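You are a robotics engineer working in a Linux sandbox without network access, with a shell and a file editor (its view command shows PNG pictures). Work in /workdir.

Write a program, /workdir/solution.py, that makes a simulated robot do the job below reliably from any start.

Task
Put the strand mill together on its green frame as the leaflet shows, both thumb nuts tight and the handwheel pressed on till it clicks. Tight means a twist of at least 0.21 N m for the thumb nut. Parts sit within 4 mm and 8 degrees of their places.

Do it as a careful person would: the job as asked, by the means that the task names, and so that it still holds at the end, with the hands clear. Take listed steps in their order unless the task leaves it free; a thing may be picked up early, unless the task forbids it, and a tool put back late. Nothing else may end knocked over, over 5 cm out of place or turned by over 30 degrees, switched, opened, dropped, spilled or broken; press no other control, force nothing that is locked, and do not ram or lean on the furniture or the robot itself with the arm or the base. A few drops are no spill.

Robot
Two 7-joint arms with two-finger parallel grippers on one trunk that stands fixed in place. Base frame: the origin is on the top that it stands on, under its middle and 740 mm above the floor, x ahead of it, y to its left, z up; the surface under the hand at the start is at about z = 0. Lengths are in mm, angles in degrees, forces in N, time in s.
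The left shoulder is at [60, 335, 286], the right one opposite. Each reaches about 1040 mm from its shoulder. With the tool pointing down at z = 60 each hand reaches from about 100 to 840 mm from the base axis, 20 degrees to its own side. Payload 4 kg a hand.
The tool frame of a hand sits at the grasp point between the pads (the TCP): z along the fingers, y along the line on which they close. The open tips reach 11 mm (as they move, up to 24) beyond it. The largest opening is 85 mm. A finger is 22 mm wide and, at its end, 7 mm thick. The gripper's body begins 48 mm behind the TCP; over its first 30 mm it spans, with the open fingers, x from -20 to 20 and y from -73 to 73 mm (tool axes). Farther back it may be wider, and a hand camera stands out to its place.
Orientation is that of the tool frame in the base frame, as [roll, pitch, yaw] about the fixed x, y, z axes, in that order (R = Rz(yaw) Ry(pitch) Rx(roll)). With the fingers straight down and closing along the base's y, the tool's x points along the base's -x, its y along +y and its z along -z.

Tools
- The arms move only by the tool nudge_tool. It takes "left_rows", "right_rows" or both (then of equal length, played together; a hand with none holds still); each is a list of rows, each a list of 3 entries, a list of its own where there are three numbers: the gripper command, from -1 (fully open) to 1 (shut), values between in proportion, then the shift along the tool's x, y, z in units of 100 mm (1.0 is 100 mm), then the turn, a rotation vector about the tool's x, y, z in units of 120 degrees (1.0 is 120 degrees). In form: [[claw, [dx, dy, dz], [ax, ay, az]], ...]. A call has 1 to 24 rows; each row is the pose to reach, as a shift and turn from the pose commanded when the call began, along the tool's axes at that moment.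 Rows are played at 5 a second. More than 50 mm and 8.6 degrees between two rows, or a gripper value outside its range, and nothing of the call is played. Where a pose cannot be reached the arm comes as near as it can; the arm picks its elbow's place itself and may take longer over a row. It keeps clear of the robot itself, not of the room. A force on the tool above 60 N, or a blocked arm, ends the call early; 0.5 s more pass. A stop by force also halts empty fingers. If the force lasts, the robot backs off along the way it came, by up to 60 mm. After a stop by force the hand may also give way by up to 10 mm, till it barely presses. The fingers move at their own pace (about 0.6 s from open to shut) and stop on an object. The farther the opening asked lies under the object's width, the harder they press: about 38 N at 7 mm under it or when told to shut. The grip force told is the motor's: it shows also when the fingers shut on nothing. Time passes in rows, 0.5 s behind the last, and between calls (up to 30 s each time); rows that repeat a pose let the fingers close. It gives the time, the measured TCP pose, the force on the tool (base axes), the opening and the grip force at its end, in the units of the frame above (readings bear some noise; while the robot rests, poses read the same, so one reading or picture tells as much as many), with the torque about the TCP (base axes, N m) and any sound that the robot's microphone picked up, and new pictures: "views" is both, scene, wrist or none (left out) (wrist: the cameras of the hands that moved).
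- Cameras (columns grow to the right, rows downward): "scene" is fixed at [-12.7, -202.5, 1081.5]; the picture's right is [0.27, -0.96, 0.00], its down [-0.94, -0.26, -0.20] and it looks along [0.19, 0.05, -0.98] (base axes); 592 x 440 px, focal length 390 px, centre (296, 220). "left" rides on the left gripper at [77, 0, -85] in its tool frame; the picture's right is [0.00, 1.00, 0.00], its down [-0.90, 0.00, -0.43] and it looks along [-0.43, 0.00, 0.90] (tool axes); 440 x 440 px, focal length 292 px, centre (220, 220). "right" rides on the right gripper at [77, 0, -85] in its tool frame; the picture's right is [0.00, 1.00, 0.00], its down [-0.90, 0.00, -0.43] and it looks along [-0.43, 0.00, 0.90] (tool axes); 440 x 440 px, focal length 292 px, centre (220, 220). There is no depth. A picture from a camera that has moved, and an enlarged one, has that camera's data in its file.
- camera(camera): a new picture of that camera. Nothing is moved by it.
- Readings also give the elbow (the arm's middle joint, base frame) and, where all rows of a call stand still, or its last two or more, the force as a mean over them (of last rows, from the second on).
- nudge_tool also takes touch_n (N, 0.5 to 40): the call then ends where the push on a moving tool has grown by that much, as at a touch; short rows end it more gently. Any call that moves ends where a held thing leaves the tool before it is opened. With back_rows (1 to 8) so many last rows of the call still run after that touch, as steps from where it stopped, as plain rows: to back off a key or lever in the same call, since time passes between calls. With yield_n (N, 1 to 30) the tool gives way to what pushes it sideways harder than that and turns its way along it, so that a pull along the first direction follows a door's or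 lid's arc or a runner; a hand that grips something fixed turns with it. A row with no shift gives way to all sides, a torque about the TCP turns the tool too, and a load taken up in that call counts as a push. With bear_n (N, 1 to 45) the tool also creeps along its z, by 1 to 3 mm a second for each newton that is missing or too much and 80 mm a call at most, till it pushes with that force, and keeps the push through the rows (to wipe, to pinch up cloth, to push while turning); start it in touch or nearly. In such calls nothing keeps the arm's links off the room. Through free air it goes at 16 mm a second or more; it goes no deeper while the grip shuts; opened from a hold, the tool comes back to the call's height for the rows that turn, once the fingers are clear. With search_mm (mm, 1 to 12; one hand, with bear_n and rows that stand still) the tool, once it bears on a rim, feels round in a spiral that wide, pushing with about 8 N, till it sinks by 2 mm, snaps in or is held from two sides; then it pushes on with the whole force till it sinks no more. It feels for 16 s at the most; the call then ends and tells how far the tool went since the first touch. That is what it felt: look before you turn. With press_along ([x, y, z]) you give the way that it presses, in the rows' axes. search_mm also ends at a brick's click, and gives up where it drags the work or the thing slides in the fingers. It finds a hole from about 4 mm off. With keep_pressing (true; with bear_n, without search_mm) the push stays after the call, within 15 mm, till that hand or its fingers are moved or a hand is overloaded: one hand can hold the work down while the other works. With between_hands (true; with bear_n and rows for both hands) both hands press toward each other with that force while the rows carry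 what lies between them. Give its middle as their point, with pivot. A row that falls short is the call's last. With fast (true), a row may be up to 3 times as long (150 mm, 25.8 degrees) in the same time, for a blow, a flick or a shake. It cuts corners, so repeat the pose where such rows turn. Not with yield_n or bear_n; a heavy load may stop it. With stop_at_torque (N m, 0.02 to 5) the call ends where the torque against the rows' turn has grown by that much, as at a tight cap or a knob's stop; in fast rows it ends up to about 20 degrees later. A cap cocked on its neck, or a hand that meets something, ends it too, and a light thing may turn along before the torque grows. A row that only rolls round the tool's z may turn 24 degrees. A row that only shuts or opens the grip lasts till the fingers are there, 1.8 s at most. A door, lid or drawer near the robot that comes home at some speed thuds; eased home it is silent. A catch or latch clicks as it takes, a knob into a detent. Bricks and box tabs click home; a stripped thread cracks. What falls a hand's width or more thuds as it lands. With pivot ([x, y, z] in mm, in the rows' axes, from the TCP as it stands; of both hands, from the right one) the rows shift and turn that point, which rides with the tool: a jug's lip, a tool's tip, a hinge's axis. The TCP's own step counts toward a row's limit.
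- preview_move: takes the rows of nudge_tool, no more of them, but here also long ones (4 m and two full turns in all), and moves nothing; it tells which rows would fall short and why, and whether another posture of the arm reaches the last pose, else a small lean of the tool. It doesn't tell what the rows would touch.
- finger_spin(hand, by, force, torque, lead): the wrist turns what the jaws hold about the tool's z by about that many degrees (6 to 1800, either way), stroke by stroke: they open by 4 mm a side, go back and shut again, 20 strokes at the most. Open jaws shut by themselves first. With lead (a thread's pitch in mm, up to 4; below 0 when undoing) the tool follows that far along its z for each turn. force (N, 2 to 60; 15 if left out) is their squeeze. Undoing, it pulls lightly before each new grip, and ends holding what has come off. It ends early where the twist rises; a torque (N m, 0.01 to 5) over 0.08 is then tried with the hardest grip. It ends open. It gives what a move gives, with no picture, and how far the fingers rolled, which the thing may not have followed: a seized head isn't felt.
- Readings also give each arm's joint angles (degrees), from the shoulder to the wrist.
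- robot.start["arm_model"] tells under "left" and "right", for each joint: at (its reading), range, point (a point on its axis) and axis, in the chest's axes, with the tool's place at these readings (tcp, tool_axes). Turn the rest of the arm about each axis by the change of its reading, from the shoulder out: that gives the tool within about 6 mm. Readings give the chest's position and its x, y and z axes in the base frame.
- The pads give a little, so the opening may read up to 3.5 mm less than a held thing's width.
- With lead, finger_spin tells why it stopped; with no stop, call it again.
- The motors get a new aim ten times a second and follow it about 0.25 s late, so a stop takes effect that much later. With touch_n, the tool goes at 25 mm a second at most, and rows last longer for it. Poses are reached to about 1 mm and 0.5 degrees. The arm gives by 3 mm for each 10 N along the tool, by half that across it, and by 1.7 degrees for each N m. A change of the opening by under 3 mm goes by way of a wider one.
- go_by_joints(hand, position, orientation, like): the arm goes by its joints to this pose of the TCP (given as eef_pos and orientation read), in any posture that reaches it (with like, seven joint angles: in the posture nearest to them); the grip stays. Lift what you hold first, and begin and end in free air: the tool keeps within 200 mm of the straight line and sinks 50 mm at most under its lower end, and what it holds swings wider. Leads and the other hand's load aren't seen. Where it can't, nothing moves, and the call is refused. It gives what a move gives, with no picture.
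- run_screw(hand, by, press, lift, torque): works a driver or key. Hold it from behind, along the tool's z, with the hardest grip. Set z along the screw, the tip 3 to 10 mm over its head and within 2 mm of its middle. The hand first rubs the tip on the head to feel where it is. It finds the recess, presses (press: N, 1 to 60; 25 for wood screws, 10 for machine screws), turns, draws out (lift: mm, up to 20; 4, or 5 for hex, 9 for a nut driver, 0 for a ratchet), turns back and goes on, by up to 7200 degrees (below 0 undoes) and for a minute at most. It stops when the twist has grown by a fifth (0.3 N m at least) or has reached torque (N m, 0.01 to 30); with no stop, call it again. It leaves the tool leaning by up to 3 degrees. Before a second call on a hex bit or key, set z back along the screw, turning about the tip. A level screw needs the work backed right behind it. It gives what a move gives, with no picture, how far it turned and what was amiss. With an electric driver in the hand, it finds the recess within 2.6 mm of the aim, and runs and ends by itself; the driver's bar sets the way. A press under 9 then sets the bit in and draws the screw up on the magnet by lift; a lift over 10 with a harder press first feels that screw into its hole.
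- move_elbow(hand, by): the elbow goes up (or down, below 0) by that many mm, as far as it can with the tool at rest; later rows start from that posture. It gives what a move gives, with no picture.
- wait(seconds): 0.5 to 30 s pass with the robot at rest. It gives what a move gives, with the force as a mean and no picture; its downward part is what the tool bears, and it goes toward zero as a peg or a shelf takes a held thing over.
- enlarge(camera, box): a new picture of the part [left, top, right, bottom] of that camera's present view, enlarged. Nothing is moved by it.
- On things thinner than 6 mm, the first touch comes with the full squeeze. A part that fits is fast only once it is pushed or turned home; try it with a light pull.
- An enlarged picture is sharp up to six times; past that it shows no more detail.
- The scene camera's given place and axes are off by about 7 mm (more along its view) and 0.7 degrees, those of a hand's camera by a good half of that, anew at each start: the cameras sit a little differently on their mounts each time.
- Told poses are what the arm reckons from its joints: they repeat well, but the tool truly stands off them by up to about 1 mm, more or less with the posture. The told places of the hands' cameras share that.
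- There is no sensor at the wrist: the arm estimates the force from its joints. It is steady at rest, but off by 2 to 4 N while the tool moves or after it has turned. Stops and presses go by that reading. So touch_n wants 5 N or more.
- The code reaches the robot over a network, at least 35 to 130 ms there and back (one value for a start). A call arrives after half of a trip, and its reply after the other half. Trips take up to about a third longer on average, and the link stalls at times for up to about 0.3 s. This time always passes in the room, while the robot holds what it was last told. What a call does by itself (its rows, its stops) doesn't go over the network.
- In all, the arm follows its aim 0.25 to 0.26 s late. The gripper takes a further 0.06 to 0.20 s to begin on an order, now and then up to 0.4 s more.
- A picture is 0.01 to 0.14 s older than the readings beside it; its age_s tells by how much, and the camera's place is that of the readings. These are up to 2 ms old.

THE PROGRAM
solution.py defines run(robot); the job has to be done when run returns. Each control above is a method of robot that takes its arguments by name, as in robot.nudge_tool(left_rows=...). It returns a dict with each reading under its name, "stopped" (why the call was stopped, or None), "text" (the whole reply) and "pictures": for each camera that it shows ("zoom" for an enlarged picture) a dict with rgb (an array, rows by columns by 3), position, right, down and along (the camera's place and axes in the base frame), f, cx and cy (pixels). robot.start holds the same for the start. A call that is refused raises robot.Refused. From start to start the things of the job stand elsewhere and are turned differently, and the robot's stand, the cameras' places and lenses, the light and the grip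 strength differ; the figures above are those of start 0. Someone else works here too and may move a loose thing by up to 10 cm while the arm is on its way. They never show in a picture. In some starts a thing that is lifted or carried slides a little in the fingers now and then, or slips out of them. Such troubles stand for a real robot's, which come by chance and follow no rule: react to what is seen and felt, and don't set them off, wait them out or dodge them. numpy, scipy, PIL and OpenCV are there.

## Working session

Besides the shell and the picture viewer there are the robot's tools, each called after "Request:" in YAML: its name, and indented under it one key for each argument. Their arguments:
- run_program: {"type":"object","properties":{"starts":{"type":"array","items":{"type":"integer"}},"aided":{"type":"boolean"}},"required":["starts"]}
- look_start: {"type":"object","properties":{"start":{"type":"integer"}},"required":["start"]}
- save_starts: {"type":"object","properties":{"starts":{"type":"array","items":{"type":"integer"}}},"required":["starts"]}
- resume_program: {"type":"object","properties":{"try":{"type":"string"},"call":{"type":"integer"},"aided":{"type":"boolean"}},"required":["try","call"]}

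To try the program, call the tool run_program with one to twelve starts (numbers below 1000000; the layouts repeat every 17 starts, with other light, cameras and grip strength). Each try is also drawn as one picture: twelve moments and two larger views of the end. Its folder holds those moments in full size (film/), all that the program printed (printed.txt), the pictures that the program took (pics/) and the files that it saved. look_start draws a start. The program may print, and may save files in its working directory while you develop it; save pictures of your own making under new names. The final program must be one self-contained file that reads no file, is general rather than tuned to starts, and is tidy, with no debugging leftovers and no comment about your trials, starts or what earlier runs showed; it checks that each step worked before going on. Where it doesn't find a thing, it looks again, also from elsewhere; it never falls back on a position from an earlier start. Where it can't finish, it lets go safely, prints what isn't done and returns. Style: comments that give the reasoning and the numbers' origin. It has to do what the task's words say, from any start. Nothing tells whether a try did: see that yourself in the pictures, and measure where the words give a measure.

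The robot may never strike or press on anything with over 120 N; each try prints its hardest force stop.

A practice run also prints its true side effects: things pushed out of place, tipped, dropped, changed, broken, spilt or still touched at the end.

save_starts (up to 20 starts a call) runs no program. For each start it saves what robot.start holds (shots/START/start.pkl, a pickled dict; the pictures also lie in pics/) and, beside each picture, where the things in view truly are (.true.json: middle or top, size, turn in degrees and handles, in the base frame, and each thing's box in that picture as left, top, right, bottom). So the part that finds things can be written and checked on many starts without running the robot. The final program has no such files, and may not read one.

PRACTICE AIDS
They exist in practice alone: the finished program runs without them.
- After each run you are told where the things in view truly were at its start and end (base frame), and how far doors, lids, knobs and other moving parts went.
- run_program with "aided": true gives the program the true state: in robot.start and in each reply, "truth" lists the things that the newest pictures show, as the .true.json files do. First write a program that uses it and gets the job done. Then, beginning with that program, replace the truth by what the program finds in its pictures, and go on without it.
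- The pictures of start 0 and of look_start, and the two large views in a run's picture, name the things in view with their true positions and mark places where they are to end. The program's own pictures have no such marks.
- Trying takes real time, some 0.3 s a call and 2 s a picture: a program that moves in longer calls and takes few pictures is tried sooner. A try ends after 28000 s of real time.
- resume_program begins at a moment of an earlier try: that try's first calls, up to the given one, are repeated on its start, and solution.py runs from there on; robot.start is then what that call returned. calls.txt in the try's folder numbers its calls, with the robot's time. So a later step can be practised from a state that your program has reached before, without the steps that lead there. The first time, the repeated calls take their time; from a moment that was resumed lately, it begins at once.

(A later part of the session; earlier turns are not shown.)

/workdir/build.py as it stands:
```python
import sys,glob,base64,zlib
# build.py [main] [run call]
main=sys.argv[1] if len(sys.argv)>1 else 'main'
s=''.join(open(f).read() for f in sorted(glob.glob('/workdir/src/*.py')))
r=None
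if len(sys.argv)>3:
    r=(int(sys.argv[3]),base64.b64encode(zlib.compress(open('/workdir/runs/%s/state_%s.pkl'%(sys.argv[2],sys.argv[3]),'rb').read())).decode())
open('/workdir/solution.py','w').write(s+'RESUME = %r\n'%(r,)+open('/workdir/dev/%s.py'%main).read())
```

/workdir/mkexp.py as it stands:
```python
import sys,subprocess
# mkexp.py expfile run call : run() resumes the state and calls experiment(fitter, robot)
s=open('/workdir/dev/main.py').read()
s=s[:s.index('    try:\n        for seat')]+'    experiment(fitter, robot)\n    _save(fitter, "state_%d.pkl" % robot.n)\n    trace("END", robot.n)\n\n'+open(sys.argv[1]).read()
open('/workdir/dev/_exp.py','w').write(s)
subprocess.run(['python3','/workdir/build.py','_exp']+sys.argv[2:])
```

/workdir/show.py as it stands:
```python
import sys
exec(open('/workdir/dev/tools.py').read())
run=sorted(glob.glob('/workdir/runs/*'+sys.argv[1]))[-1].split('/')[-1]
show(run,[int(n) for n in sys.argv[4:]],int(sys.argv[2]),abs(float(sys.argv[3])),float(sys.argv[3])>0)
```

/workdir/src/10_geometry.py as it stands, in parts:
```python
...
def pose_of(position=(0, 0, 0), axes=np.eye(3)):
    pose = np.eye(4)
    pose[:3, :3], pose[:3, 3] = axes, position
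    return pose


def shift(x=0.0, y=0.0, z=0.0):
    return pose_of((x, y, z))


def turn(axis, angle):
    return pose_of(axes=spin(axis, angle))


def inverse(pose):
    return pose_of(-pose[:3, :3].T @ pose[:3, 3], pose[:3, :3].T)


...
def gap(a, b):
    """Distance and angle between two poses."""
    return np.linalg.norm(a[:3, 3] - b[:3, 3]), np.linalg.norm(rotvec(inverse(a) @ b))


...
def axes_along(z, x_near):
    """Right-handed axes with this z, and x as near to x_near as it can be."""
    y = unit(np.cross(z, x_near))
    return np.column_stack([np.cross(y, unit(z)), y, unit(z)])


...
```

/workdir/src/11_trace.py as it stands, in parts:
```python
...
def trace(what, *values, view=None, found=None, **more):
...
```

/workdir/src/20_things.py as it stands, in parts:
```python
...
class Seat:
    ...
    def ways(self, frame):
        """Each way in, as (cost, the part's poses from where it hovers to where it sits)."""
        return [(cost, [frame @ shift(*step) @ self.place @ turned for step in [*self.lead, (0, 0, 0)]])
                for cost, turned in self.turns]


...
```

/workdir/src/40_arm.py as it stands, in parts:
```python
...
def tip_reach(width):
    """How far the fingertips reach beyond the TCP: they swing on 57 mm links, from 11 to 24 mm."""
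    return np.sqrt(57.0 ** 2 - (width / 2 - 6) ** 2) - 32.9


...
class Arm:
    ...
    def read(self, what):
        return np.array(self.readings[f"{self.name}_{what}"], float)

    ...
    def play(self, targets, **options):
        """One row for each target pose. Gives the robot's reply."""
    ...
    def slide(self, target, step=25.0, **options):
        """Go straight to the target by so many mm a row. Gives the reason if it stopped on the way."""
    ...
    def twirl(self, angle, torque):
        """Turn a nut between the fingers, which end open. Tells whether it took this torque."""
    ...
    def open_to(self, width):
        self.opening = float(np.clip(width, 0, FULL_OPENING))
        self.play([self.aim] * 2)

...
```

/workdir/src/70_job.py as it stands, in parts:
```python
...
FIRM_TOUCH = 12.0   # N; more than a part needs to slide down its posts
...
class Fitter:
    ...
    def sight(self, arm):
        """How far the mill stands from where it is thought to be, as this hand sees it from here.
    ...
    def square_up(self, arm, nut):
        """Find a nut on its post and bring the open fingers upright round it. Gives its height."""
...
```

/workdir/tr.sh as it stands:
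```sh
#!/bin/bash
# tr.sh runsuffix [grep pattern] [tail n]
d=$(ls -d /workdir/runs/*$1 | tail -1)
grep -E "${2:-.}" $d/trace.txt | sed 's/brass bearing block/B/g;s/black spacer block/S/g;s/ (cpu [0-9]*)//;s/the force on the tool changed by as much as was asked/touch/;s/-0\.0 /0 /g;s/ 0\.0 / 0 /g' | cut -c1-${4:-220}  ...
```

```bash
cd /workdir && python3 show.py 018_start4 3 1 1 2 4 5 11 12 && cat > tmp/e.py <<'E'
def experiment(F, robot):
    b=F.bench; arm=b.arms[0]; seat=F.seats[-1]
    pose=arm.pose@arm.hold
    way=min((w for c,w in seat.ways(b.frame)),key=lambda w:gap(w[0],pose)[1])
    along=b.frame[:3,1]
    def rep(tag,r=None):
        trace(tag, inverse(b.frame)@arm.pose@arm.hold, arm.read("wrist_force"), arm.read("torque"), r and r.get("heard"), r and [k for k in r if not k.startswith(("left","right","chest"))])
    error=F.sight(arm)
    over,before,home=(error@s@inverse(arm.hold) for s in way)
    arm.slide(before,8,touch_n=FIRM_TOUCH); rep("before")
    arm.slide(pose_of(-6*along)@home,1.5,touch_n=7); rep("in")
    for d in np.arange(-5,3.1,0.5):
        r=arm.play([pose_of(d*along)@home]*3); rep("d %.1f"%d,r)
    for d in np.arange(2,-9,-1):
        r=arm.play([pose_of(d*along)@home]*3); rep("d %.1f"%d,r)
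        if abs(arm.read("wrist_force")[1])>22: break
E
python3 mkexp.py tmp/e.py 017_start4 498
```

```text
(no output)
```

View /workdir/tmp/m.png

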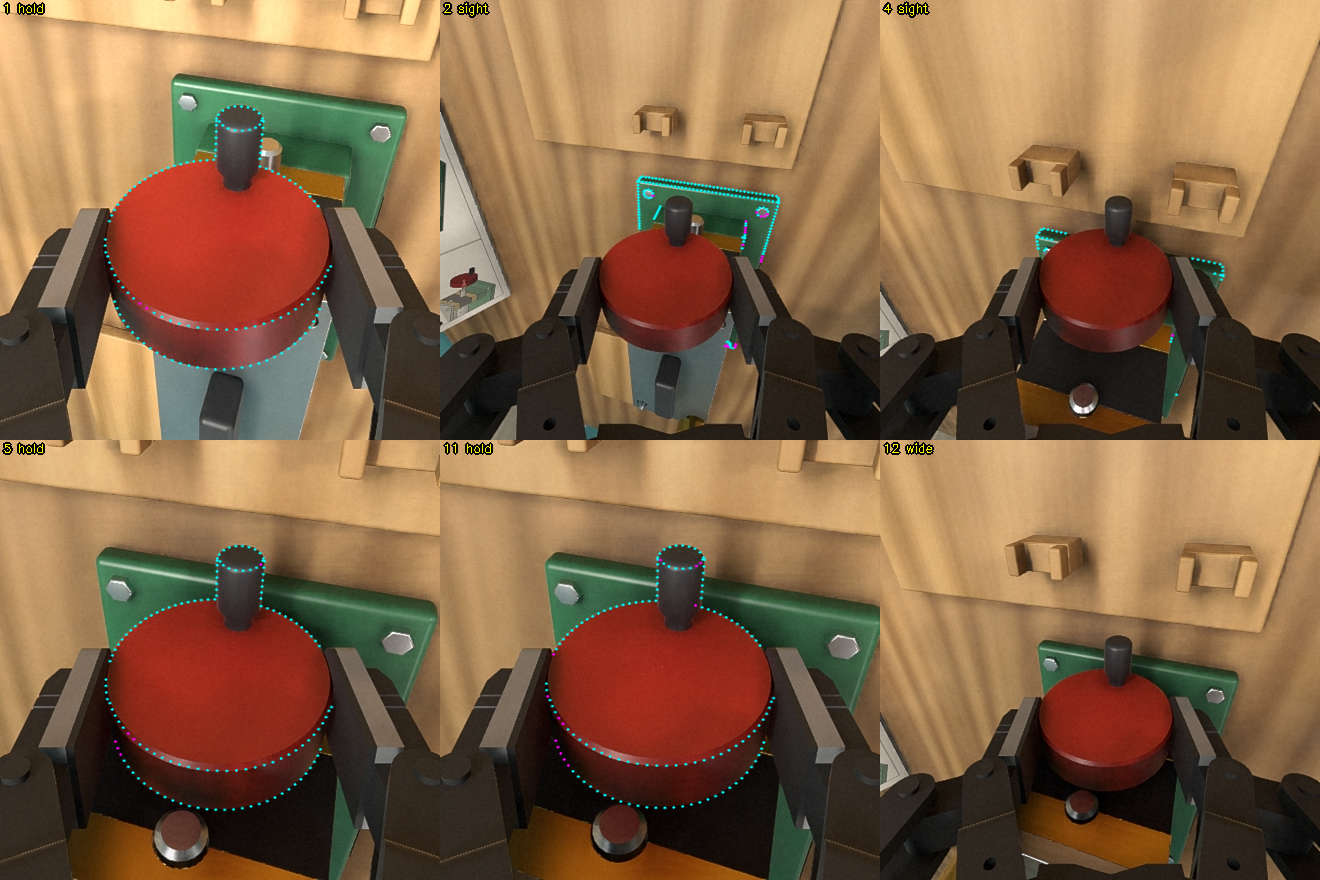

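Request:
resume_program:
  try: "017_start4"
  call: 498

```text
start 4: the program ran to its end; ended at 1450 s after 32 calls; force stops 0; side effects: sm wheel is still touched; picture: runs/019_start4/film.png
truly, at the start (base frame, mm): brass bearing block middle [78.0, 99.0, 8.0], turned 166.0 degrees; black spacer block middle [-7.0, 213.0, 16.0], turned 83.0 degrees; brass bearing block middle [225.0, 321.0, 18.0], turned -89.0 degrees; brass bearing block middle [431.0, 277.0, 8.0], turned 174.0 degrees; black spacer block middle [230.0, 193.0, 26.0], turned -12.0 degrees; brass bearing block middle [325.0, 322.0, 18.0], turned -89.0 degrees; top plate middle [347.0, 27.0, 15.0], turned -89.0 degrees; silver grooved roller middle [190.0, -224.0, 32.0], turned 4.0 degrees; white grooved roller middle [257.0, -214.0, 32.0], turned -3.0 degrees; thumb nut middle [404.0, -170.0, 8.0], turned 118.0 degrees; thumb nut middle [109.0, -21.0, 8.0], turned -127.0 degrees; red handwheel middle [334.0, -302.0, 38.0], turned -179.0 degrees; mill leaflet middle [555.0, -89.0, 133.0], turned -93.0 degrees; block board middle [275.0, 251.0, 5.0], turned -89.0 degrees; roller board middle [265.0, -224.0, 17.0], turned -89.0 degrees
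truly, at the end (base frame, mm): black spacer block middle [221.0, -60.0, 64.0], turned 90.0 degrees; brass bearing block middle [220.0, -60.0, 42.0], turned -90.0 degrees; black spacer block middle [220.0, 80.0, 64.0], turned -90.0 degrees; top plate middle [220.0, 10.0, 109.0], turned -90.0 degrees; silver grooved roller middle [220.0, 0.0, 49.0], turned 165.0 degrees; thumb nut middle [196.0, 80.0, 109.0], turned 50.0 degrees; red handwheel middle [220.0, -104.0, 48.0], turned -177.0 degrees; roller board middle [265.0, -224.0, 17.0], turned -89.0 degrees; mill leaflet middle [555.0, -89.0, 133.0], turned -93.0 degrees; red gift box middle [255.0, -705.0, 26.0], turned -90.0 degrees; block board middle [275.0, 251.0, 5.0], turned -89.0 degrees; gold divider middle [241.0, -475.0, 22.0], turned -90.0 degrees; gold divider middle [205.0, -475.0, 22.0], turned -90.0 degrees; gold divider middle [277.0, -475.0, 22.0], turned -90.0 degrees; gold divider middle [169.0, -475.0, 22.0], turned -90.0 degrees; divider rack middle [223.0, -475.0, 9.0], turned -90.0 degrees
```

```bash
cd /workdir && ./tr.sh start4 '.' 60 160
```

```text
hold <0.0 0 0.0 | 0 0.1 -0.0> [0.93 0.90 0.91] 55.60 #1
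sight <-1.8 0.3 0.3 | 0.1 -0.1 0.1> 0.97 #2
before <-1.2 -117.5 49.0 | 0 0.1 -0.2> [-1.10 1.30 -0.20] [-0.19 -0.12 -0.13] None None
in <-1.9 -100.8 49.5 | 0 -0.4 0.3> [1.90 -0.20 -0.20] [-0.05 0.23 -0.03] None None
d -5.0 <-2.0 -99.5 49.5 | 0.1 -0.4 0.3> [1.90 0.30 0.50] [-0.18 0.21 -0.03] None [stopped text clock pictures]
d -4.5 <-2.0 -99.5 49.5 | 0.1 -0.4 0.3> [1.90 0.50 0.50] [-0.19 0.19 -0.04] None [stopped text clock pictures]
d -4.0 <-2.2 -98.8 49.5 | 0 0.1 -0.2> [0.90 -0.50 0.40] [-0.13 0.05 -0.01] None [stopped text clock pictures]
d -3.5 <-1.4 -98.6 49.5 | 0 0.1 -0.2> [-0.60 -1.20 0.60] [-0.08 0.10 0.01] None [stopped text clock pictures]
d -3.0 <-1.6 -98.1 49.4 | 0 -0.4 0.3> [0.50 -1.30 2.70] [-0.01 0.15 -0.03] None [stopped text clock pictures]
d -2.5 <-1.5 -97.7 49.5 | 0 -0.4 0.3> [0.40 -1.80 2.70] [-0.03 0.11 -0.05] None [stopped text clock pictures]
d -2.0 <-1.8 -96.9 49.5 | 0.2 0 0.0> [1.30 -1.60 1.60] [-0.06 0.05 0.01] None [stopped text clock pictures]
d -1.5 <-1.8 -96.8 49.5 | 0.2 0 0.0> [1.40 -1.70 1.50] [-0.06 0.09 0.01] None [stopped text clock pictures]
d -1.0 <-1.8 -95.5 49.3 | 0.2 0 -0.1> [1.10 -2.00 1.90] [-0.04 -0.01 -0.01] None [stopped text clock pictures]
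d -0.5 <-1.9 -95.3 49.3 | 0.1 -0.5 -0.1> [1.90 -2.60 1.60] [0.00 0.18 0.01] None [stopped text clock pictures]
d 0 <-1.6 -95.1 49.3 | 0.1 -0.4 -0.1> [1.00 -2.50 1.50] [-0.01 0.10 -0.04] None [stopped text clock pictures]
d 0.5 <-1.3 -93.7 49.6 | 0 0 0.0> [1.50 -1.10 3.00] [-0.05 -0.01 -0.16] snap [stopped text clock heard pictures]
d 1.0 <-1.4 -93.7 49.6 | 0 0 0.0> [1.40 -1.10 3.20] [-0.04 0.00 -0.15] None [stopped text clock pictures]
d 1.5 <-1.4 -93.7 49.6 | 0 0 0.1> [0.90 -2.00 4.10] [0.01 -0.01 -0.13] None [stopped text clock pictures]
d 2.0 <-1.4 -93.7 49.6 | 0 0 0.1> [0.70 -2.10 4.10] [0.01 -0.03 -0.13] None [stopped text clock pictures]
d 2.5 <-1.4 -93.6 49.5 | 0.2 -0.5 -0.2> [1.30 -3.20 4.00] [-0.19 0.07 0.00] None [stopped text clock pictures]
d 3.0 <-1.4 -93.5 49.6 | 0.2 -0.1 -0.3> [2.20 -4.90 3.00] [-0.16 0.15 -0.16] None [stopped text clock pictures]
d 2.0 <-1.4 -93.6 49.6 | 0.1 -0.3 -0.3> [2.80 -6.80 4.20] [0.08 0.17 -0.40] None [stopped text clock pictures]
d 1.0 <-1.5 -93.6 49.5 | 0.1 -0.4 -0.4> [4.60 -6.70 4.00] [0.02 0.22 -0.39] None [stopped text clock pictures]
d 0 <-1.5 -93.6 49.5 | 0.5 -0.4 -0.1> [4.30 -4.50 4.70] [-0.01 0.21 -0.57] None [stopped text clock pictures]
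d -1.0 <-1.4 -93.5 49.5 | 0.6 -0.2 0.1> [3.40 -1.40 6.30] [0.15 0.15 -0.68] None [stopped text clock pictures]
d -2.0 <-1.4 -93.6 49.4 | 0.5 -0.1 -0.0> [3.60 3.30 9.70] [0.42 0.23 -0.53] None [stopped text clock pictures]
d -3.0 <-1.7 -96.6 49.7 | 0.5 0.1 0.4> [1.80 4.60 10.40] [0.39 0.10 -0.60] None [stopped text clock pictures]
d -4.0 <-1.7 -96.6 49.7 | 0.5 0 0.5> [1.60 6.60 11.10] [0.30 0.11 -0.59] None [stopped text clock pictures]
d -5.0 <-1.8 -102.2 49.0 | -0.6 -0.4 1.1> [2.50 4.60 9.30] [0.05 0.11 -0.03] pop [stopped text clock heard pictures]
d -6.0 <-2.0 -102.4 48.9 | -0.4 0.1 0.1> [1.50 2.10 9.60] [0.11 0.15 0.11] None [stopped text clock pictures]
d -7.0 <-1.9 -102.3 48.9 | -0.1 -0.1 -0.2> [1.40 2.00 9.80] [0.11 0.12 0.09] None [stopped text clock pictures]
d -8.0 <-1.9 -102.3 48.9 | -0.1 -0.1 -0.3> [1.30 1.80 9.90] [0.12 0.10 0.11] None [stopped text clock pictures]
END 530
```

```bash
cd /workdir && grep -h heard runs/*/trace.txt | cut -c1-200 | head; for d in runs/*; do echo $d $(stat -c %y $d/solution.py | cut -c12-19) $(stat -c %y $d/film.png | cut -c12-19) $(wc -l < $d/calls.txt); done; nproc; ./tr.sh 013_start4 'confirm|STEP|sight'; awk '{print $2,$3,$4}' runs/013_start4/calls.txt | head -5
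```

```text
call 505 nudge_tool stopped in row 19 (left hand): the force on the tool changed by as much as was asked [heard: snap] (cpu 2)
d 0.5 <-1.3 -93.7 49.6 | -0.0 0.0 0.0> [1.50 -1.10 3.00] [-0.05 -0.01 -0.16] snap [stopped text clock heard pictures] (cpu 1)
d -5.0 <-1.8 -102.2 49.0 | -0.6 -0.4 1.1> [2.50 4.60 9.30] [0.05 0.11 -0.03] pop [stopped text clock heard pictures] (cpu 1)
runs/002_start6 01:45:19 00:00:00 7
runs/003_start4 01:46:29 00:00:00 80
runs/004_start4 01:48:46 00:00:00 80
runs/005_start4 01:54:16 00:00:00 88
runs/006_start10 01:58:26 00:00:00 47
runs/006_start13 01:58:28 00:00:00 44
runs/006_start6 01:58:28 00:00:00 25
runs/006_start9 01:58:26 00:00:00 45
runs/007_start10 02:01:51 00:00:00 70
runs/008_start4 02:08:13 00:00:00 103
runs/009_start4 02:13:28 00:00:00 222
runs/010_start4 02:21:46 00:00:00 212
runs/011_start4 02:29:26 00:00:00 242
runs/012_start4 02:39:01 00:00:00 204
runs/013_start4 02:46:31 00:00:00 414
runs/014_start4 03:02:33 00:00:00 431
runs/015_start4 03:16:40 00:00:00 454
runs/016_start4 03:27:23 00:00:00 476
runs/017_start4 03:47:09 00:00:00 498
runs/018_start4 03:58:46 00:00:00 517
runs/019_start4 04:06:02 00:00:00 530
2
STEP left lower bearing block 82 196.80
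sight <-0.1 -0.1 0.9 | 0.2 0.1 -0.2> 0.80 #26
confirm left lower bearing block <0.2 0 -0.6 | 0.1 0.3 -0.1> 1.00 #27
STEP right lower bearing block 113 257.20
sight <-1.3 0.5 0.7 | -0.4 0.1 0.2> 0.89 #34
confirm right lower bearing block <0.1 0.7 -1.8 | 0 -1.7 0.2> 1.00 #35
STEP silver roller 142 330.50
sight <-0.9 -0.2 2.7 | -0.2 0 0.2> 0.97 #43
confirm silver roller <-0.3 0.8 0.3 | 1.2 0 -0.1> 0.81 #44
STEP left spacer block 169 377.30
sight <-0.3 -0.1 1.7 | 0.1 0.2 -0.2> 0.90 #53
confirm left spacer block <0.3 -0.3 -0.5 | -0.2 0.1 -0.3> 0.98 #54
STEP right spacer block 205 444.30
sight <-0.9 1.0 -1.5 | 0.1 0.1 0.0> 0.84 #61
confirm right spacer block <-0.4 0.4 -0.7 | -0.2 -0.3 0.4> 0.97 #62
STEP white roller 232 502.50
sight <-0.7 -0.2 2.7 | -0.2 0 0.1> 0.98 #69
confirm white roller <0.3 -0.2 2.4 | 0.1 0.4 0.0> 0.85 #70
STEP left upper bearing block 263 555.80
sight <-0.2 -0.7 0.2 | -0.1 0.3 -0.3> 0.87 #77
confirm left upper bearing block <-0.2 0.1 0.9 | -1.8 -0.3 0.4> 1.00 #78
STEP right upper bearing block 295 615.40
sight <-1.7 -0.4 0.4 | 0 0 -0.2> 0.91 #85
confirm right upper bearing block <-1.6 0.3 0.1 | -0.3 -0.1 0.2> 0.98 #86
STEP top plate 324 681.40
sight <-0.9 0.8 -0.1 | 0 0.0 -0.1> 0.98 #93
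confirm top plate <-0.7 0.5 0.6 | -0.4 0.3 -0.2> 0.94 #94
STEP left thumb nut 357 737.20
1.0 s nudge_tool
2.2 s nudge_tool
11.5 s go_by_joints
19.4 s go_by_joints
22.6 s go_by_joints
```

```bash
cd /workdir && ./tr.sh 015_start4 '.' 40 200; echo; ./tr.sh 016_start4 '.' 40 200; echo; ./tr.sh 017_start4 'finger_spin' 40 200; sed -n '/^def experiment/,$p' runs/016_start4/solution.py
```

```text
call 415 finger_spin the twist at the wrist rose to the torque asked for [fingers rolled: 2.0 strokes: 2]
t 0.05 [-0.10 -0.04 -0.15] [[[196.00 80.00 109.00] 109.00 0]]
call 417 finger_spin the twist at the wrist rose to the torque asked for [fingers rolled: 1.0 strokes: 2]
t 0.10 [-0.08 0.01 -0.03] [[[196.00 80.00 109.00] 107.00 0]]
call 419 finger_spin the twist at the wrist rose to the torque asked for [fingers rolled: 2.0 strokes: 2]
t 0.15 [-0.09 0.06 0.01] [[[196.00 80.00 109.00] 105.00 0]]
call 421 finger_spin the twist at the wrist rose to the torque asked for [fingers rolled: 2.0 strokes: 2]
t 0.20 [-0.30 0.20 -0.09] [[[196.00 80.00 109.00] 104.00 0]]
call 423 finger_spin the twist at the wrist rose to the torque asked for [fingers rolled: 1.0 strokes: 2]
t 0.25 [0.00 -0.01 -0.05] [[[196.00 80.00 109.00] 95.00 0]]
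call 425 finger_spin the twist at the wrist rose to the torque asked for [fingers rolled: 2.0 strokes: 2]
t 0.30 [-0.11 0.04 -0.17] [[[196.00 80.00 109.00] 92.00 0]]
call 427 finger_spin the twist at the wrist rose to the torque asked for [fingers rolled: 1.0 strokes: 2]
t 0.35 [-0.09 -0.02 -0.01] [[[196.00 80.00 109.00] 87.00 0]]
call 429 finger_spin the twist at the wrist rose to the torque asked for [fingers rolled: 1.0 strokes: 2]
t 0.35 [-0.04 -0.09 -0.26] [[[196.00 80.00 109.00] 84.00 0]]
call 431 finger_spin the twist at the wrist rose to the torque asked for [fingers rolled: 1.0 strokes: 2]
t 0.40 [-0.21 0.11 -0.10] [[[196.00 80.00 109.00] 83.00 0]]
call 433 finger_spin  [fingers rolled: 180.0 strokes: 5]
t 0.50 [-0.12 0.14 -0.27] [[[196.00 80.00 109.00] 81.00 0]]
call 435 finger_spin  [fingers rolled: 180.0 strokes: 3]
t 0.60 [-0.37 0.33 -0.18] [[[196.00 80.00 109.00] 79.00 0]]
call 437 finger_spin  [fingers rolled: 180.0 strokes: 4]
t 0.80 [-0.22 0.34 -0.21] [[[196.00 80.00 109.00] 78.00 0]]
call 439 finger_spin  [fingers rolled: 180.0 strokes: 3]
t 1.10 [-0.29 0.18 -0.28] [[[196.00 80.00 109.00] 77.00 0]]
call 441 finger_spin  [fingers rolled: 180.0 strokes: 3]
t 1.50 [-0.28 0.29 -0.33] [[[196.00 80.00 109.00] 76.00 0]]
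END 442

call 413 nudge_tool stopped in row 6 (left hand): touch []
felt <-23.6 71.1 135.0 | -0.1 0.2 -90.0> 9.70 [-0.80 1.40 -1.00]
felt <-24.4 71.9 125.2 | 1.7 -0.5 -90.1> -0.10 [-4.80 -2.70 12.30]
call 415 finger_spin  [fingers rolled: 800.0 strokes: 6]
nut False <0.2 0.8 -1.6 | -0.3 0.1 0.0> 1.00 #14
call 418 finger_spin  [fingers rolled: 800.0 strokes: 6]
nut False <0.1 -0.3 -4.3 | -0.4 0 -0.0> 0.99 #15
call 421 finger_spin the twist at the wrist rose to the torque asked for [fingers rolled: 580.0 strokes: 6]
nut True <-0.1 -0.4 -6.2 | -0.4 0 -0.0> 0.97 #16
call 424 finger_spin the twist at the wrist rose to the torque asked for [fingers rolled: 1.0 strokes: 2]
confirm left thumb nut <-1.6 -0.2 1.8 | -0.1 0.1 0.2> 0.99 #17
STEP right thumb nut 427 1078.80
inspect thumb nut <406.0 -171.8 14.9 | 0 0 60.1> <401.6 -171.4 13.6 | 0.1 -0.2 -0.3> #18
inspect thumb nut <406.0 -171.8 14.9 | 0 0 60.1> <402.9 -171.8 11.6 | -13.1 2.9 99.2> #19
inspected <402.3 -171.6 14.4 | -6.6 0 98.2>
plan thumb nut [left <0 0 14.5 | -180.0 0 -110.0> 28.00 46.00] 1.44 648
approach 90.00 <402.9 -170.3 15.0 | -6.3 -0.1 97.7> 0.74 #20
approach 45 <403.0 -170.7 15.8 | -5.9 -0.1 97.9> 0.71 #21
shut 27.60 28.00 <401.4 -171.0 30.0 | -177.8 -5.7 -12.3> <401.5 -170.9 30.3 | -177.9 -5.5 -12.2> [0.00 0.10 0.40]
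hold <1.9 0.1 -1.6 | -0.6 -5.3 -0.0> [0.98 0.98 0.98] 27.60 #22
hold <0.9 0 0.3 | -0.2 -3.2 -0.0> [0.93 1.00 1.00] 27.60 #23
sight <-1.7 0.2 1.9 | 0.1 0 0.2> 0.98 #24
call 457 nudge_tool stopped in row 6 (left hand): touch []
felt <23.0 -69.5 135.7 | 0.4 -0.1 0.1> 9.98 [0.30 0.60 -0.50]
call 458 nudge_tool stopped in row 2 (left hand): it sank and bears again, or is held from two sides [the left tool went since the first touch: [-0.1, 0.6, -9.3]]
felt <22.4 -69.1 126.2 | -0.1 0.1 0.2> 0.48 [-0.60 0.20 0.90]
call 459 finger_spin the grip shut on nothing [fingers rolled: 594.0 strokes: 5]
nut False <0.3 0 -1.9 | 0 0 -0.0> 0.98 #25
call 462 finger_spin the jaws are shut, and hold nothing [fingers rolled: 0 strokes: 0]
nut False <0.2 0.2 -2.0 | -0.1 0 0.0> 1.00 #26
call 465 finger_spin the jaws are shut, and hold nothing [fingers rolled: 0 strokes: 0]
nut False <0.3 -0.4 -0.8 | -0.1 0 -0.0> 0.98 #27
call 468 finger_spin the jaws are shut, and hold nothing [fingers rolled: 0 strokes: 0]
nut False <0.1 -0.2 -0.9 | -0.1 0 -0.0> 0.99 #28
call 471 finger_spin the jaws are shut, and hold nothing [fingers rolled: 0 strokes: 0]
nut False <0.1 -0.3 -1.1 | 0 0 -0.0> 0.96 #29
call 474 finger_spin the jaws are shut, and hold nothing [fingers rolled: 0 strokes: 0]
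nut False <0.2 0.2 -2.6 | 0 -0.1 -0.0> 0.97 #30
TROUBLE the nut does not come tight
HALT 476

call 462 finger_spin  [fingers rolled: 800.0 strokes: 6]
call 466 finger_spin  [fingers rolled: 800.0 strokes: 6]
call 470 finger_spin the twist at the wrist rose to the torque asked for [fingers rolled: 588.0 strokes: 6]
call 474 finger_spin  [fingers rolled: 30.0 strokes: 2]
```

```bash
cd /workdir && cat > tmp/e.py <<'E'
def experiment(F, robot):
    b=F.bench; arm=b.arms[0]; nut=F.seats[-2].part
    def yaw():
        r=robot.camera(camera=arm.name)
        return [t["yaw"] for t in r["truth"] if t["name"]=="thumb nut" and t["centre"][1]<0]
    def rep(tag,y=False):
        r=robot.wait(seconds=0.6); arm.readings.update(r)
        trace(tag, arm.pose, arm.read("wrist_force"), arm.read("torque"), arm.read("finger_force"), y and yaw())
    arm.open_to(42)
    arm.slide(pose_of(nut.pose[:3,3]+(tip_reach(28)-10)*Z, axes_along(-Z, arm.aim[:3,0])),8)
    F.square_up(arm,nut)
    rep("open",True)
    for sign,n,lim in ((-1,14,None),(1,30,0.15),(1,10,0.25),(1,10,0.35),(1,10,0.45),(1,12,None)):
        arm.open_to(0); rep("shut")
        r=arm.play([arm.aim@turn(Z,sign*2*(k+1)) for k in range(min(n,24))],**({"stop_at_torque":lim} if lim else {}))
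        rep("turned %s %s"%(sign,lim),True)
        arm.open_to(38); rep("open",True)
        F.square_up(arm,nut)
E
python3 mkexp.py tmp/e.py 017_start4 477
```

```text
(no output)
```

Request:
resume_program:
  try: "017_start4"
  call: 477
  aided: true

```text
start 4: the program crashed; ended at 1361 s after 7 calls; force stops 0; side effects: none; picture: runs/020_start4/film.png
truly, at the start (base frame, mm): brass bearing block middle [78.0, 99.0, 8.0], turned 166.0 degrees; black spacer block middle [-7.0, 213.0, 16.0], turned 83.0 degrees; brass bearing block middle [225.0, 321.0, 18.0], turned -89.0 degrees; brass bearing block middle [431.0, 277.0, 8.0], turned 174.0 degrees; black spacer block middle [230.0, 193.0, 26.0], turned -12.0 degrees; brass bearing block middle [325.0, 322.0, 18.0], turned -89.0 degrees; top plate middle [347.0, 27.0, 15.0], turned -89.0 degrees; silver grooved roller middle [190.0, -224.0, 32.0], turned 4.0 degrees; white grooved roller middle [257.0, -214.0, 32.0], turned -3.0 degrees; thumb nut middle [404.0, -170.0, 8.0], turned 118.0 degrees; thumb nut middle [109.0, -21.0, 8.0], turned -127.0 degrees; red handwheel middle [334.0, -302.0, 38.0], turned -179.0 degrees; mill leaflet middle [555.0, -89.0, 133.0], turned -93.0 degrees; block board middle [275.0, 251.0, 5.0], turned -89.0 degrees; roller board middle [265.0, -224.0, 17.0], turned -89.0 degrees
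truly, at the end (base frame, mm): black spacer block middle [221.0, -60.0, 64.0], turned 90.0 degrees; brass bearing block middle [220.0, -60.0, 42.0], turned -90.0 degrees; black spacer block middle [220.0, 80.0, 64.0], turned -90.0 degrees; brass bearing block middle [220.0, -60.0, 87.0], turned 90.0 degrees; top plate middle [220.0, 10.0, 109.0], turned -90.0 degrees; silver grooved roller middle [220.0, 1.0, 49.0], turned 180.0 degrees; white grooved roller middle [220.0, 10.0, 80.0], turned 0.0 degrees; thumb nut middle [244.0, -60.0, 109.0], turned -22.0 degrees; thumb nut middle [196.0, 80.0, 109.0], turned 50.0 degrees; red handwheel middle [334.0, -302.0, 38.0], turned -179.0 degrees; roller board middle [265.0, -224.0, 17.0], turned -89.0 degrees; mill leaflet middle [555.0, -89.0, 133.0], turned -93.0 degrees; block board middle [275.0, 251.0, 5.0], turned -89.0 degrees; red gift box middle [255.0, -705.0, 26.0], turned -90.0 degrees; gold divider middle [241.0, -475.0, 22.0], turned -90.0 degrees; gold divider middle [205.0, -475.0, 22.0], turned -90.0 degrees
Traceback (most recent call last):
  File "solution.py", line 1883, in run
    experiment(fitter, robot)
    ~~~~~~~~~~^^^^^^^^^^^^^^^
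  File "solution.py", line 1898, in experiment
    rep("open",True)
    ~~~^^^^^^^^^^^^^
  File "solution.py", line 1894, in rep
    trace(tag, arm.pose, arm.read("wrist_force"), arm.read("torque"), arm.read("finger_force"), y and yaw())
    ~~~~~^^^^^^^^^^^^^^^^^^^^^^^^^^^^^^^^^^^^^^^^^^^^^^^^^^^^^^^^^^^^^^^^^^^^^^^^^^^^^^^^^^^^^^^^^^^^^^^^^^^
  File "solution.py", line 252, in trace
    print("%s %s%s (cpu %.0f)" % (what, " ".join(_short(v) for v in values), tag, time.process_time()), file=TRACE["file"], flush=True)
                                        ~~~~~~~~^^^^^^^^^^^^^^^^^^^^^^^^^^^
  File "solution.py", line 252, in <genexpr>
    print("%s %s%s (cpu %.0f)" % (what, " ".join(_short(v) for v in values), tag, time.process_time()), file=TRACE["file"], flush=True)
                                                 ~~~~~~^^^
  File "solution.py", line 234, in _short
    return "[" + " ".join(_short(x) for x in v) + "]"
                                             ^
TypeError: iteration over a 0-d array
```

```bash
cd /workdir && ./tr.sh start4 '^[^n]' 60 160
```

```text
(no output)
```

```bash
cd /workdir && sed -i 's/arm.read("finger_force")/float(arm.read("finger_force"))/' tmp/e.py && python3 mkexp.py tmp/e.py 017_start4 477
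```

```text
(no output)
```

Request:
resume_program:
  try: "017_start4"
  call: 477
  aided: true

```text
start 4: the program ran to its end; ended at 1424 s after 73 calls; force stops 0; side effects: none; picture: runs/021_start4/film.png
truly, at the start (base frame, mm): brass bearing block middle [78.0, 99.0, 8.0], turned 166.0 degrees; black spacer block middle [-7.0, 213.0, 16.0], turned 83.0 degrees; brass bearing block middle [225.0, 321.0, 18.0], turned -89.0 degrees; brass bearing block middle [431.0, 277.0, 8.0], turned 174.0 degrees; black spacer block middle [230.0, 193.0, 26.0], turned -12.0 degrees; brass bearing block middle [325.0, 322.0, 18.0], turned -89.0 degrees; top plate middle [347.0, 27.0, 15.0], turned -89.0 degrees; silver grooved roller middle [190.0, -224.0, 32.0], turned 4.0 degrees; white grooved roller middle [257.0, -214.0, 32.0], turned -3.0 degrees; thumb nut middle [404.0, -170.0, 8.0], turned 118.0 degrees; thumb nut middle [109.0, -21.0, 8.0], turned -127.0 degrees; red handwheel middle [334.0, -302.0, 38.0], turned -179.0 degrees; mill leaflet middle [555.0, -89.0, 133.0], turned -93.0 degrees; block board middle [275.0, 251.0, 5.0], turned -89.0 degrees; roller board middle [265.0, -224.0, 17.0], turned -89.0 degrees
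truly, at the end (base frame, mm): brass bearing block middle [220.0, 81.0, 42.0], turned 90.0 degrees; black spacer block middle [221.0, -60.0, 64.0], turned 90.0 degrees; brass bearing block middle [220.0, -60.0, 42.0], turned -90.0 degrees; black spacer block middle [220.0, 80.0, 64.0], turned -90.0 degrees; brass bearing block middle [220.0, -60.0, 87.0], turned 90.0 degrees; top plate middle [220.0, 10.0, 109.0], turned -90.0 degrees; silver grooved roller middle [221.0, 1.0, 49.0], turned 180.0 degrees; white grooved roller middle [220.0, 10.0, 80.0], turned 0.0 degrees; thumb nut middle [244.0, -60.0, 109.0], turned -21.0 degrees; thumb nut middle [196.0, 80.0, 109.0], turned 50.0 degrees; red handwheel middle [334.0, -302.0, 38.0], turned -179.0 degrees; roller board middle [265.0, -224.0, 17.0], turned -89.0 degrees; mill leaflet middle [555.0, -89.0, 133.0], turned -93.0 degrees; block board middle [275.0, 251.0, 5.0], turned -89.0 degrees; red gift box middle [255.0, -705.0, 26.0], turned -90.0 degrees; gold divider middle [241.0, -475.0, 22.0], turned -90.0 degrees
```

```bash
cd /workdir && ./tr.sh start4 '^[^n]' 60 160
```

```text
open <243.0 -60.3 130.5 | -180.0 0 -127.8> [0.10 0.80 -0.10] [-0.25 -0.13 0.05] 0.10 [-22.00]
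shut <243.3 -60.5 130.6 | -179.9 0 -127.7> [0.70 -0.10 -0.60] [-0.45 -0.35 -0.09] 38.20 False
turned -1 None <243.7 -60.7 130.3 | 179.9 -0.1 -100.0> [0.80 -2.40 0.00] [-0.14 -0.06 0.06] 37.90 [2.00]
open <243.5 -59.9 130.5 | -180.0 -0.1 -100.0> [0.30 0.30 -1.20] [0.02 -0.08 0.09] 0.10 [2.00]
shut <243.6 -60.9 130.6 | 179.9 -0.1 -100.0> [0.10 0.80 -1.60] [-0.13 -0.10 -0.02] 37.80 False
call 498 nudge_tool stopped in row 2 (left hand): the torque grew by the amount asked []
turned 1 0.15 <243.6 -60.9 130.6 | 179.9 -0.1 -100.5> [-0.80 0.10 0.90] [-0.04 -0.19 -0.02] 38.20 [3.00]
open <243.6 -60.9 130.6 | -180.0 -0.1 -100.5> [-0.90 -0.20 0.80] [0.02 -0.21 -0.01] 0.00 [3.00]
shut <243.9 -60.0 130.2 | 179.9 0 -100.4> [0.20 2.90 2.50] [-0.04 -0.24 -0.03] 38.20 False
call 509 nudge_tool stopped in row 8 (left hand): the torque grew by the amount asked []
turned 1 0.25 <243.8 -60.2 130.2 | 179.9 0 -112.3> [0.00 1.10 2.30] [-0.02 0.04 -0.05] 37.60 [-7.00]
open <243.8 -60.2 130.1 | 179.9 0 -112.3> [-0.20 0.00 0.00] [-0.02 0.06 0.02] 0.00 [-7.00]
shut <243.7 -60.5 130.1 | -180.0 0 -112.3> [2.20 -0.70 0.10] [-0.10 0.22 0.01] 37.70 False
call 520 nudge_tool stopped in row 3 (left hand): the torque grew by the amount asked []
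turned 1 0.35 <243.7 -60.4 130.1 | -180.0 0 -115.3> [0.20 -2.00 0.30] [0.28 -0.04 -0.02] 37.60 [-10.00]
open <243.7 -60.4 130.0 | -180.0 0 -115.3> [0.00 -0.50 0.40] [0.07 -0.08 0.04] 0.10 [-10.00]
shut <243.4 -60.4 131.1 | -180.0 0 -115.3> [0.30 -2.90 -0.40] [0.11 -0.02 -0.02] 38.30 False
call 531 nudge_tool stopped in row 3 (left hand): the torque grew by the amount asked []
turned 1 0.45 <243.5 -60.2 131.1 | -180.0 0 -118.5> [-0.80 1.90 2.30] [-0.24 -0.19 0.07] 37.90 [-12.00]
open <243.5 -60.2 131.0 | -180.0 0 -118.5> [-0.30 0.30 0.40] [-0.10 -0.09 0.25] 0.00 [-12.00]
shut <243.5 -60.2 131.0 | -180.0 0 -118.5> [-0.30 -0.10 0.30] [0.01 0.07 0.34] 37.70 False
turned 1 None <243.1 -60.1 131.0 | -179.9 -0.1 -142.4> [-1.20 2.20 2.40] [-0.32 0.15 0.23] 37.50 [-21.00]
open <243.2 -60.1 130.9 | -179.9 -0.1 -142.4> [-0.60 1.60 0.80] [-0.39 0.01 0.11] 0.00 [-21.00]
END 550
```

```bash
cd /workdir && cat > tmp/e.py <<'E'
def experiment(F, robot):
    b=F.bench; arm=b.arms[0]; nut=F.seats[-2].part
    def yaw():
        r=robot.camera(camera=arm.name)
        return [t["yaw"] for t in r["truth"] if t["name"]=="thumb nut" and t["centre"][1]<0]
    def rep(tag,y=False):
        trace(tag, arm.pose, arm.read("wrist_force"), arm.read("torque"), arm.width, y and yaw())
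    arm.open_to(42)
    arm.slide(pose_of(nut.pose[:3,3]+(tip_reach(28)-10)*Z, axes_along(-Z, arm.aim[:3,0])),8)
    F.square_up(arm,nut)
    for t in (0.1,0.2,0.3,0.4):
        arm.twirl(-90,1.0); rep("undone",True); F.square_up(arm,nut)
        arm.twirl(200,t); rep("done %s"%t,True); F.square_up(arm,nut)
    arm.open_to(0); rep("shut")
    for n in (15,12,12):
        arm.slide(shift(z=12)@arm.aim,2,touch_n=n); rep("pulled")
        if arm.width<20: break
    arm.open_to(42)
E
python3 mkexp.py tmp/e.py 017_start4 477
```

```text
(no output)
```

Request:
resume_program:
  try: "017_start4"
  call: 477
  aided: true

```text
start 4: the program ran to its end; ended at 1484 s after 50 calls; force stops 0; side effects: none; picture: runs/022_start4/film.png
truly, at the start (base frame, mm): brass bearing block middle [78.0, 99.0, 8.0], turned 166.0 degrees; black spacer block middle [-7.0, 213.0, 16.0], turned 83.0 degrees; brass bearing block middle [225.0, 321.0, 18.0], turned -89.0 degrees; brass bearing block middle [431.0, 277.0, 8.0], turned 174.0 degrees; black spacer block middle [230.0, 193.0, 26.0], turned -12.0 degrees; brass bearing block middle [325.0, 322.0, 18.0], turned -89.0 degrees; top plate middle [347.0, 27.0, 15.0], turned -89.0 degrees; silver grooved roller middle [190.0, -224.0, 32.0], turned 4.0 degrees; white grooved roller middle [257.0, -214.0, 32.0], turned -3.0 degrees; thumb nut middle [404.0, -170.0, 8.0], turned 118.0 degrees; thumb nut middle [109.0, -21.0, 8.0], turned -127.0 degrees; red handwheel middle [334.0, -302.0, 38.0], turned -179.0 degrees; mill leaflet middle [555.0, -89.0, 133.0], turned -93.0 degrees; block board middle [275.0, 251.0, 5.0], turned -89.0 degrees; roller board middle [265.0, -224.0, 17.0], turned -89.0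 degrees
truly, at the end (base frame, mm): brass bearing block middle [220.0, 81.0, 42.0], turned 90.0 degrees; black spacer block middle [221.0, -60.0, 64.0], turned 90.0 degrees; brass bearing block middle [220.0, 80.0, 87.0], turned -90.0 degrees; brass bearing block middle [220.0, -60.0, 42.0], turned -90.0 degrees; black spacer block middle [220.0, 80.0, 64.0], turned -90.0 degrees; brass bearing block middle [220.0, -60.0, 87.0], turned 90.0 degrees; top plate middle [220.0, 10.0, 109.0], turned -90.0 degrees; silver grooved roller middle [221.0, 1.0, 49.0], turned 180.0 degrees; thumb nut middle [244.0, -60.0, 109.0], turned -22.0 degrees; thumb nut middle [196.0, 80.0, 109.0], turned 50.0 degrees; red handwheel middle [334.0, -302.0, 38.0], turned -179.0 degrees; roller board middle [265.0, -224.0, 17.0], turned -89.0 degrees; mill leaflet middle [555.0, -89.0, 133.0], turned -93.0 degrees; block board middle [275.0, 251.0, 5.0], turned -89.0 degrees; red gift box middle [255.0, -705.0, 26.0], turned -90.0 degrees; gold divider middle [241.0, -475.0, 22.0], turned -90.0 degrees
```

```bash
cd /workdir && ./tr.sh start4 '^[^n]' 60 160
```

```text
call 483 finger_spin  [fingers rolled: -90.0 strokes: 2]
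undone <244.6 -60.3 130.7 | 180.0 -0.1 -37.7> [-0.40 0.40 -0.90] [0.00 -0.23 0.13] 41.20 [66.00]
call 488 finger_spin the twist at the wrist rose to the torque asked for [fingers rolled: 48.0 strokes: 2]
done 0.1 <243.9 -60.0 131.1 | 179.7 0.4 -45.6> [-1.20 0.90 -1.00] [-0.11 -0.36 0.00] 40.80 [11.00]
call 493 finger_spin  [fingers rolled: -90.0 strokes: 2]
undone <244.6 -58.9 130.6 | -179.9 0 44.2> [0.00 0.70 -1.30] [0.07 -0.30 0.01] 42.00 [102.00]
call 498 finger_spin the twist at the wrist rose to the torque asked for [fingers rolled: 94.0 strokes: 3]
done 0.2 <243.1 -59.7 130.4 | 179.8 0 -5.1> [-0.10 -0.10 -1.60] [0.21 -0.23 0.22] 42.00 [-9.00]
call 503 finger_spin  [fingers rolled: -90.0 strokes: 2]
undone <243.9 -59.2 131.0 | 179.9 0 85.0> [-0.10 0.80 -1.20] [-0.16 -0.13 0.12] 42.40 [71.00]
call 508 finger_spin the twist at the wrist rose to the torque asked for [fingers rolled: 70.0 strokes: 3]
done 0.3 <244.4 -59.9 130.6 | -179.9 0.1 0.3> [-0.60 1.50 -2.10] [-0.16 -0.32 0.16] 41.20 [-15.00]
call 513 finger_spin  [fingers rolled: -90.0 strokes: 2]
undone <243.9 -59.4 130.8 | -179.9 0.1 90.1> [-0.80 0.40 -1.10] [-0.13 -0.24 0.02] 41.20 [75.00]
call 518 finger_spin the twist at the wrist rose to the torque asked for [fingers rolled: 94.0 strokes: 4]
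done 0.4 <243.8 -59.9 130.0 | 179.9 0 49.7> [-1.00 2.10 -0.90] [-0.30 -0.41 0.11] 41.20 [-22.00]
shut <243.7 -59.8 130.9 | 180.0 0 49.8> [-0.40 3.10 -0.50] [-0.55 -0.38 0.09] 27.20 False
call 524 nudge_tool stopped in row 5 (left hand): touch []
pulled <243.7 -59.8 130.9 | 180.0 0 49.9> [-0.40 -0.70 0.60] [0.19 0.01 0.13] 27.20 False
call 525 nudge_tool stopped in row 4 (left hand): touch []
pulled <243.7 -59.8 131.0 | 180.0 0 49.9> [-0.80 1.30 0.60] [0.01 0.07 -0.01] 27.20 False
call 526 nudge_tool stopped in row 5 (left hand): touch []
pulled <243.7 -59.8 131.0 | 180.0 0 50.0> [-1.00 0.00 -0.10] [-0.06 -0.17 0.11] 27.20 False
END 527
```

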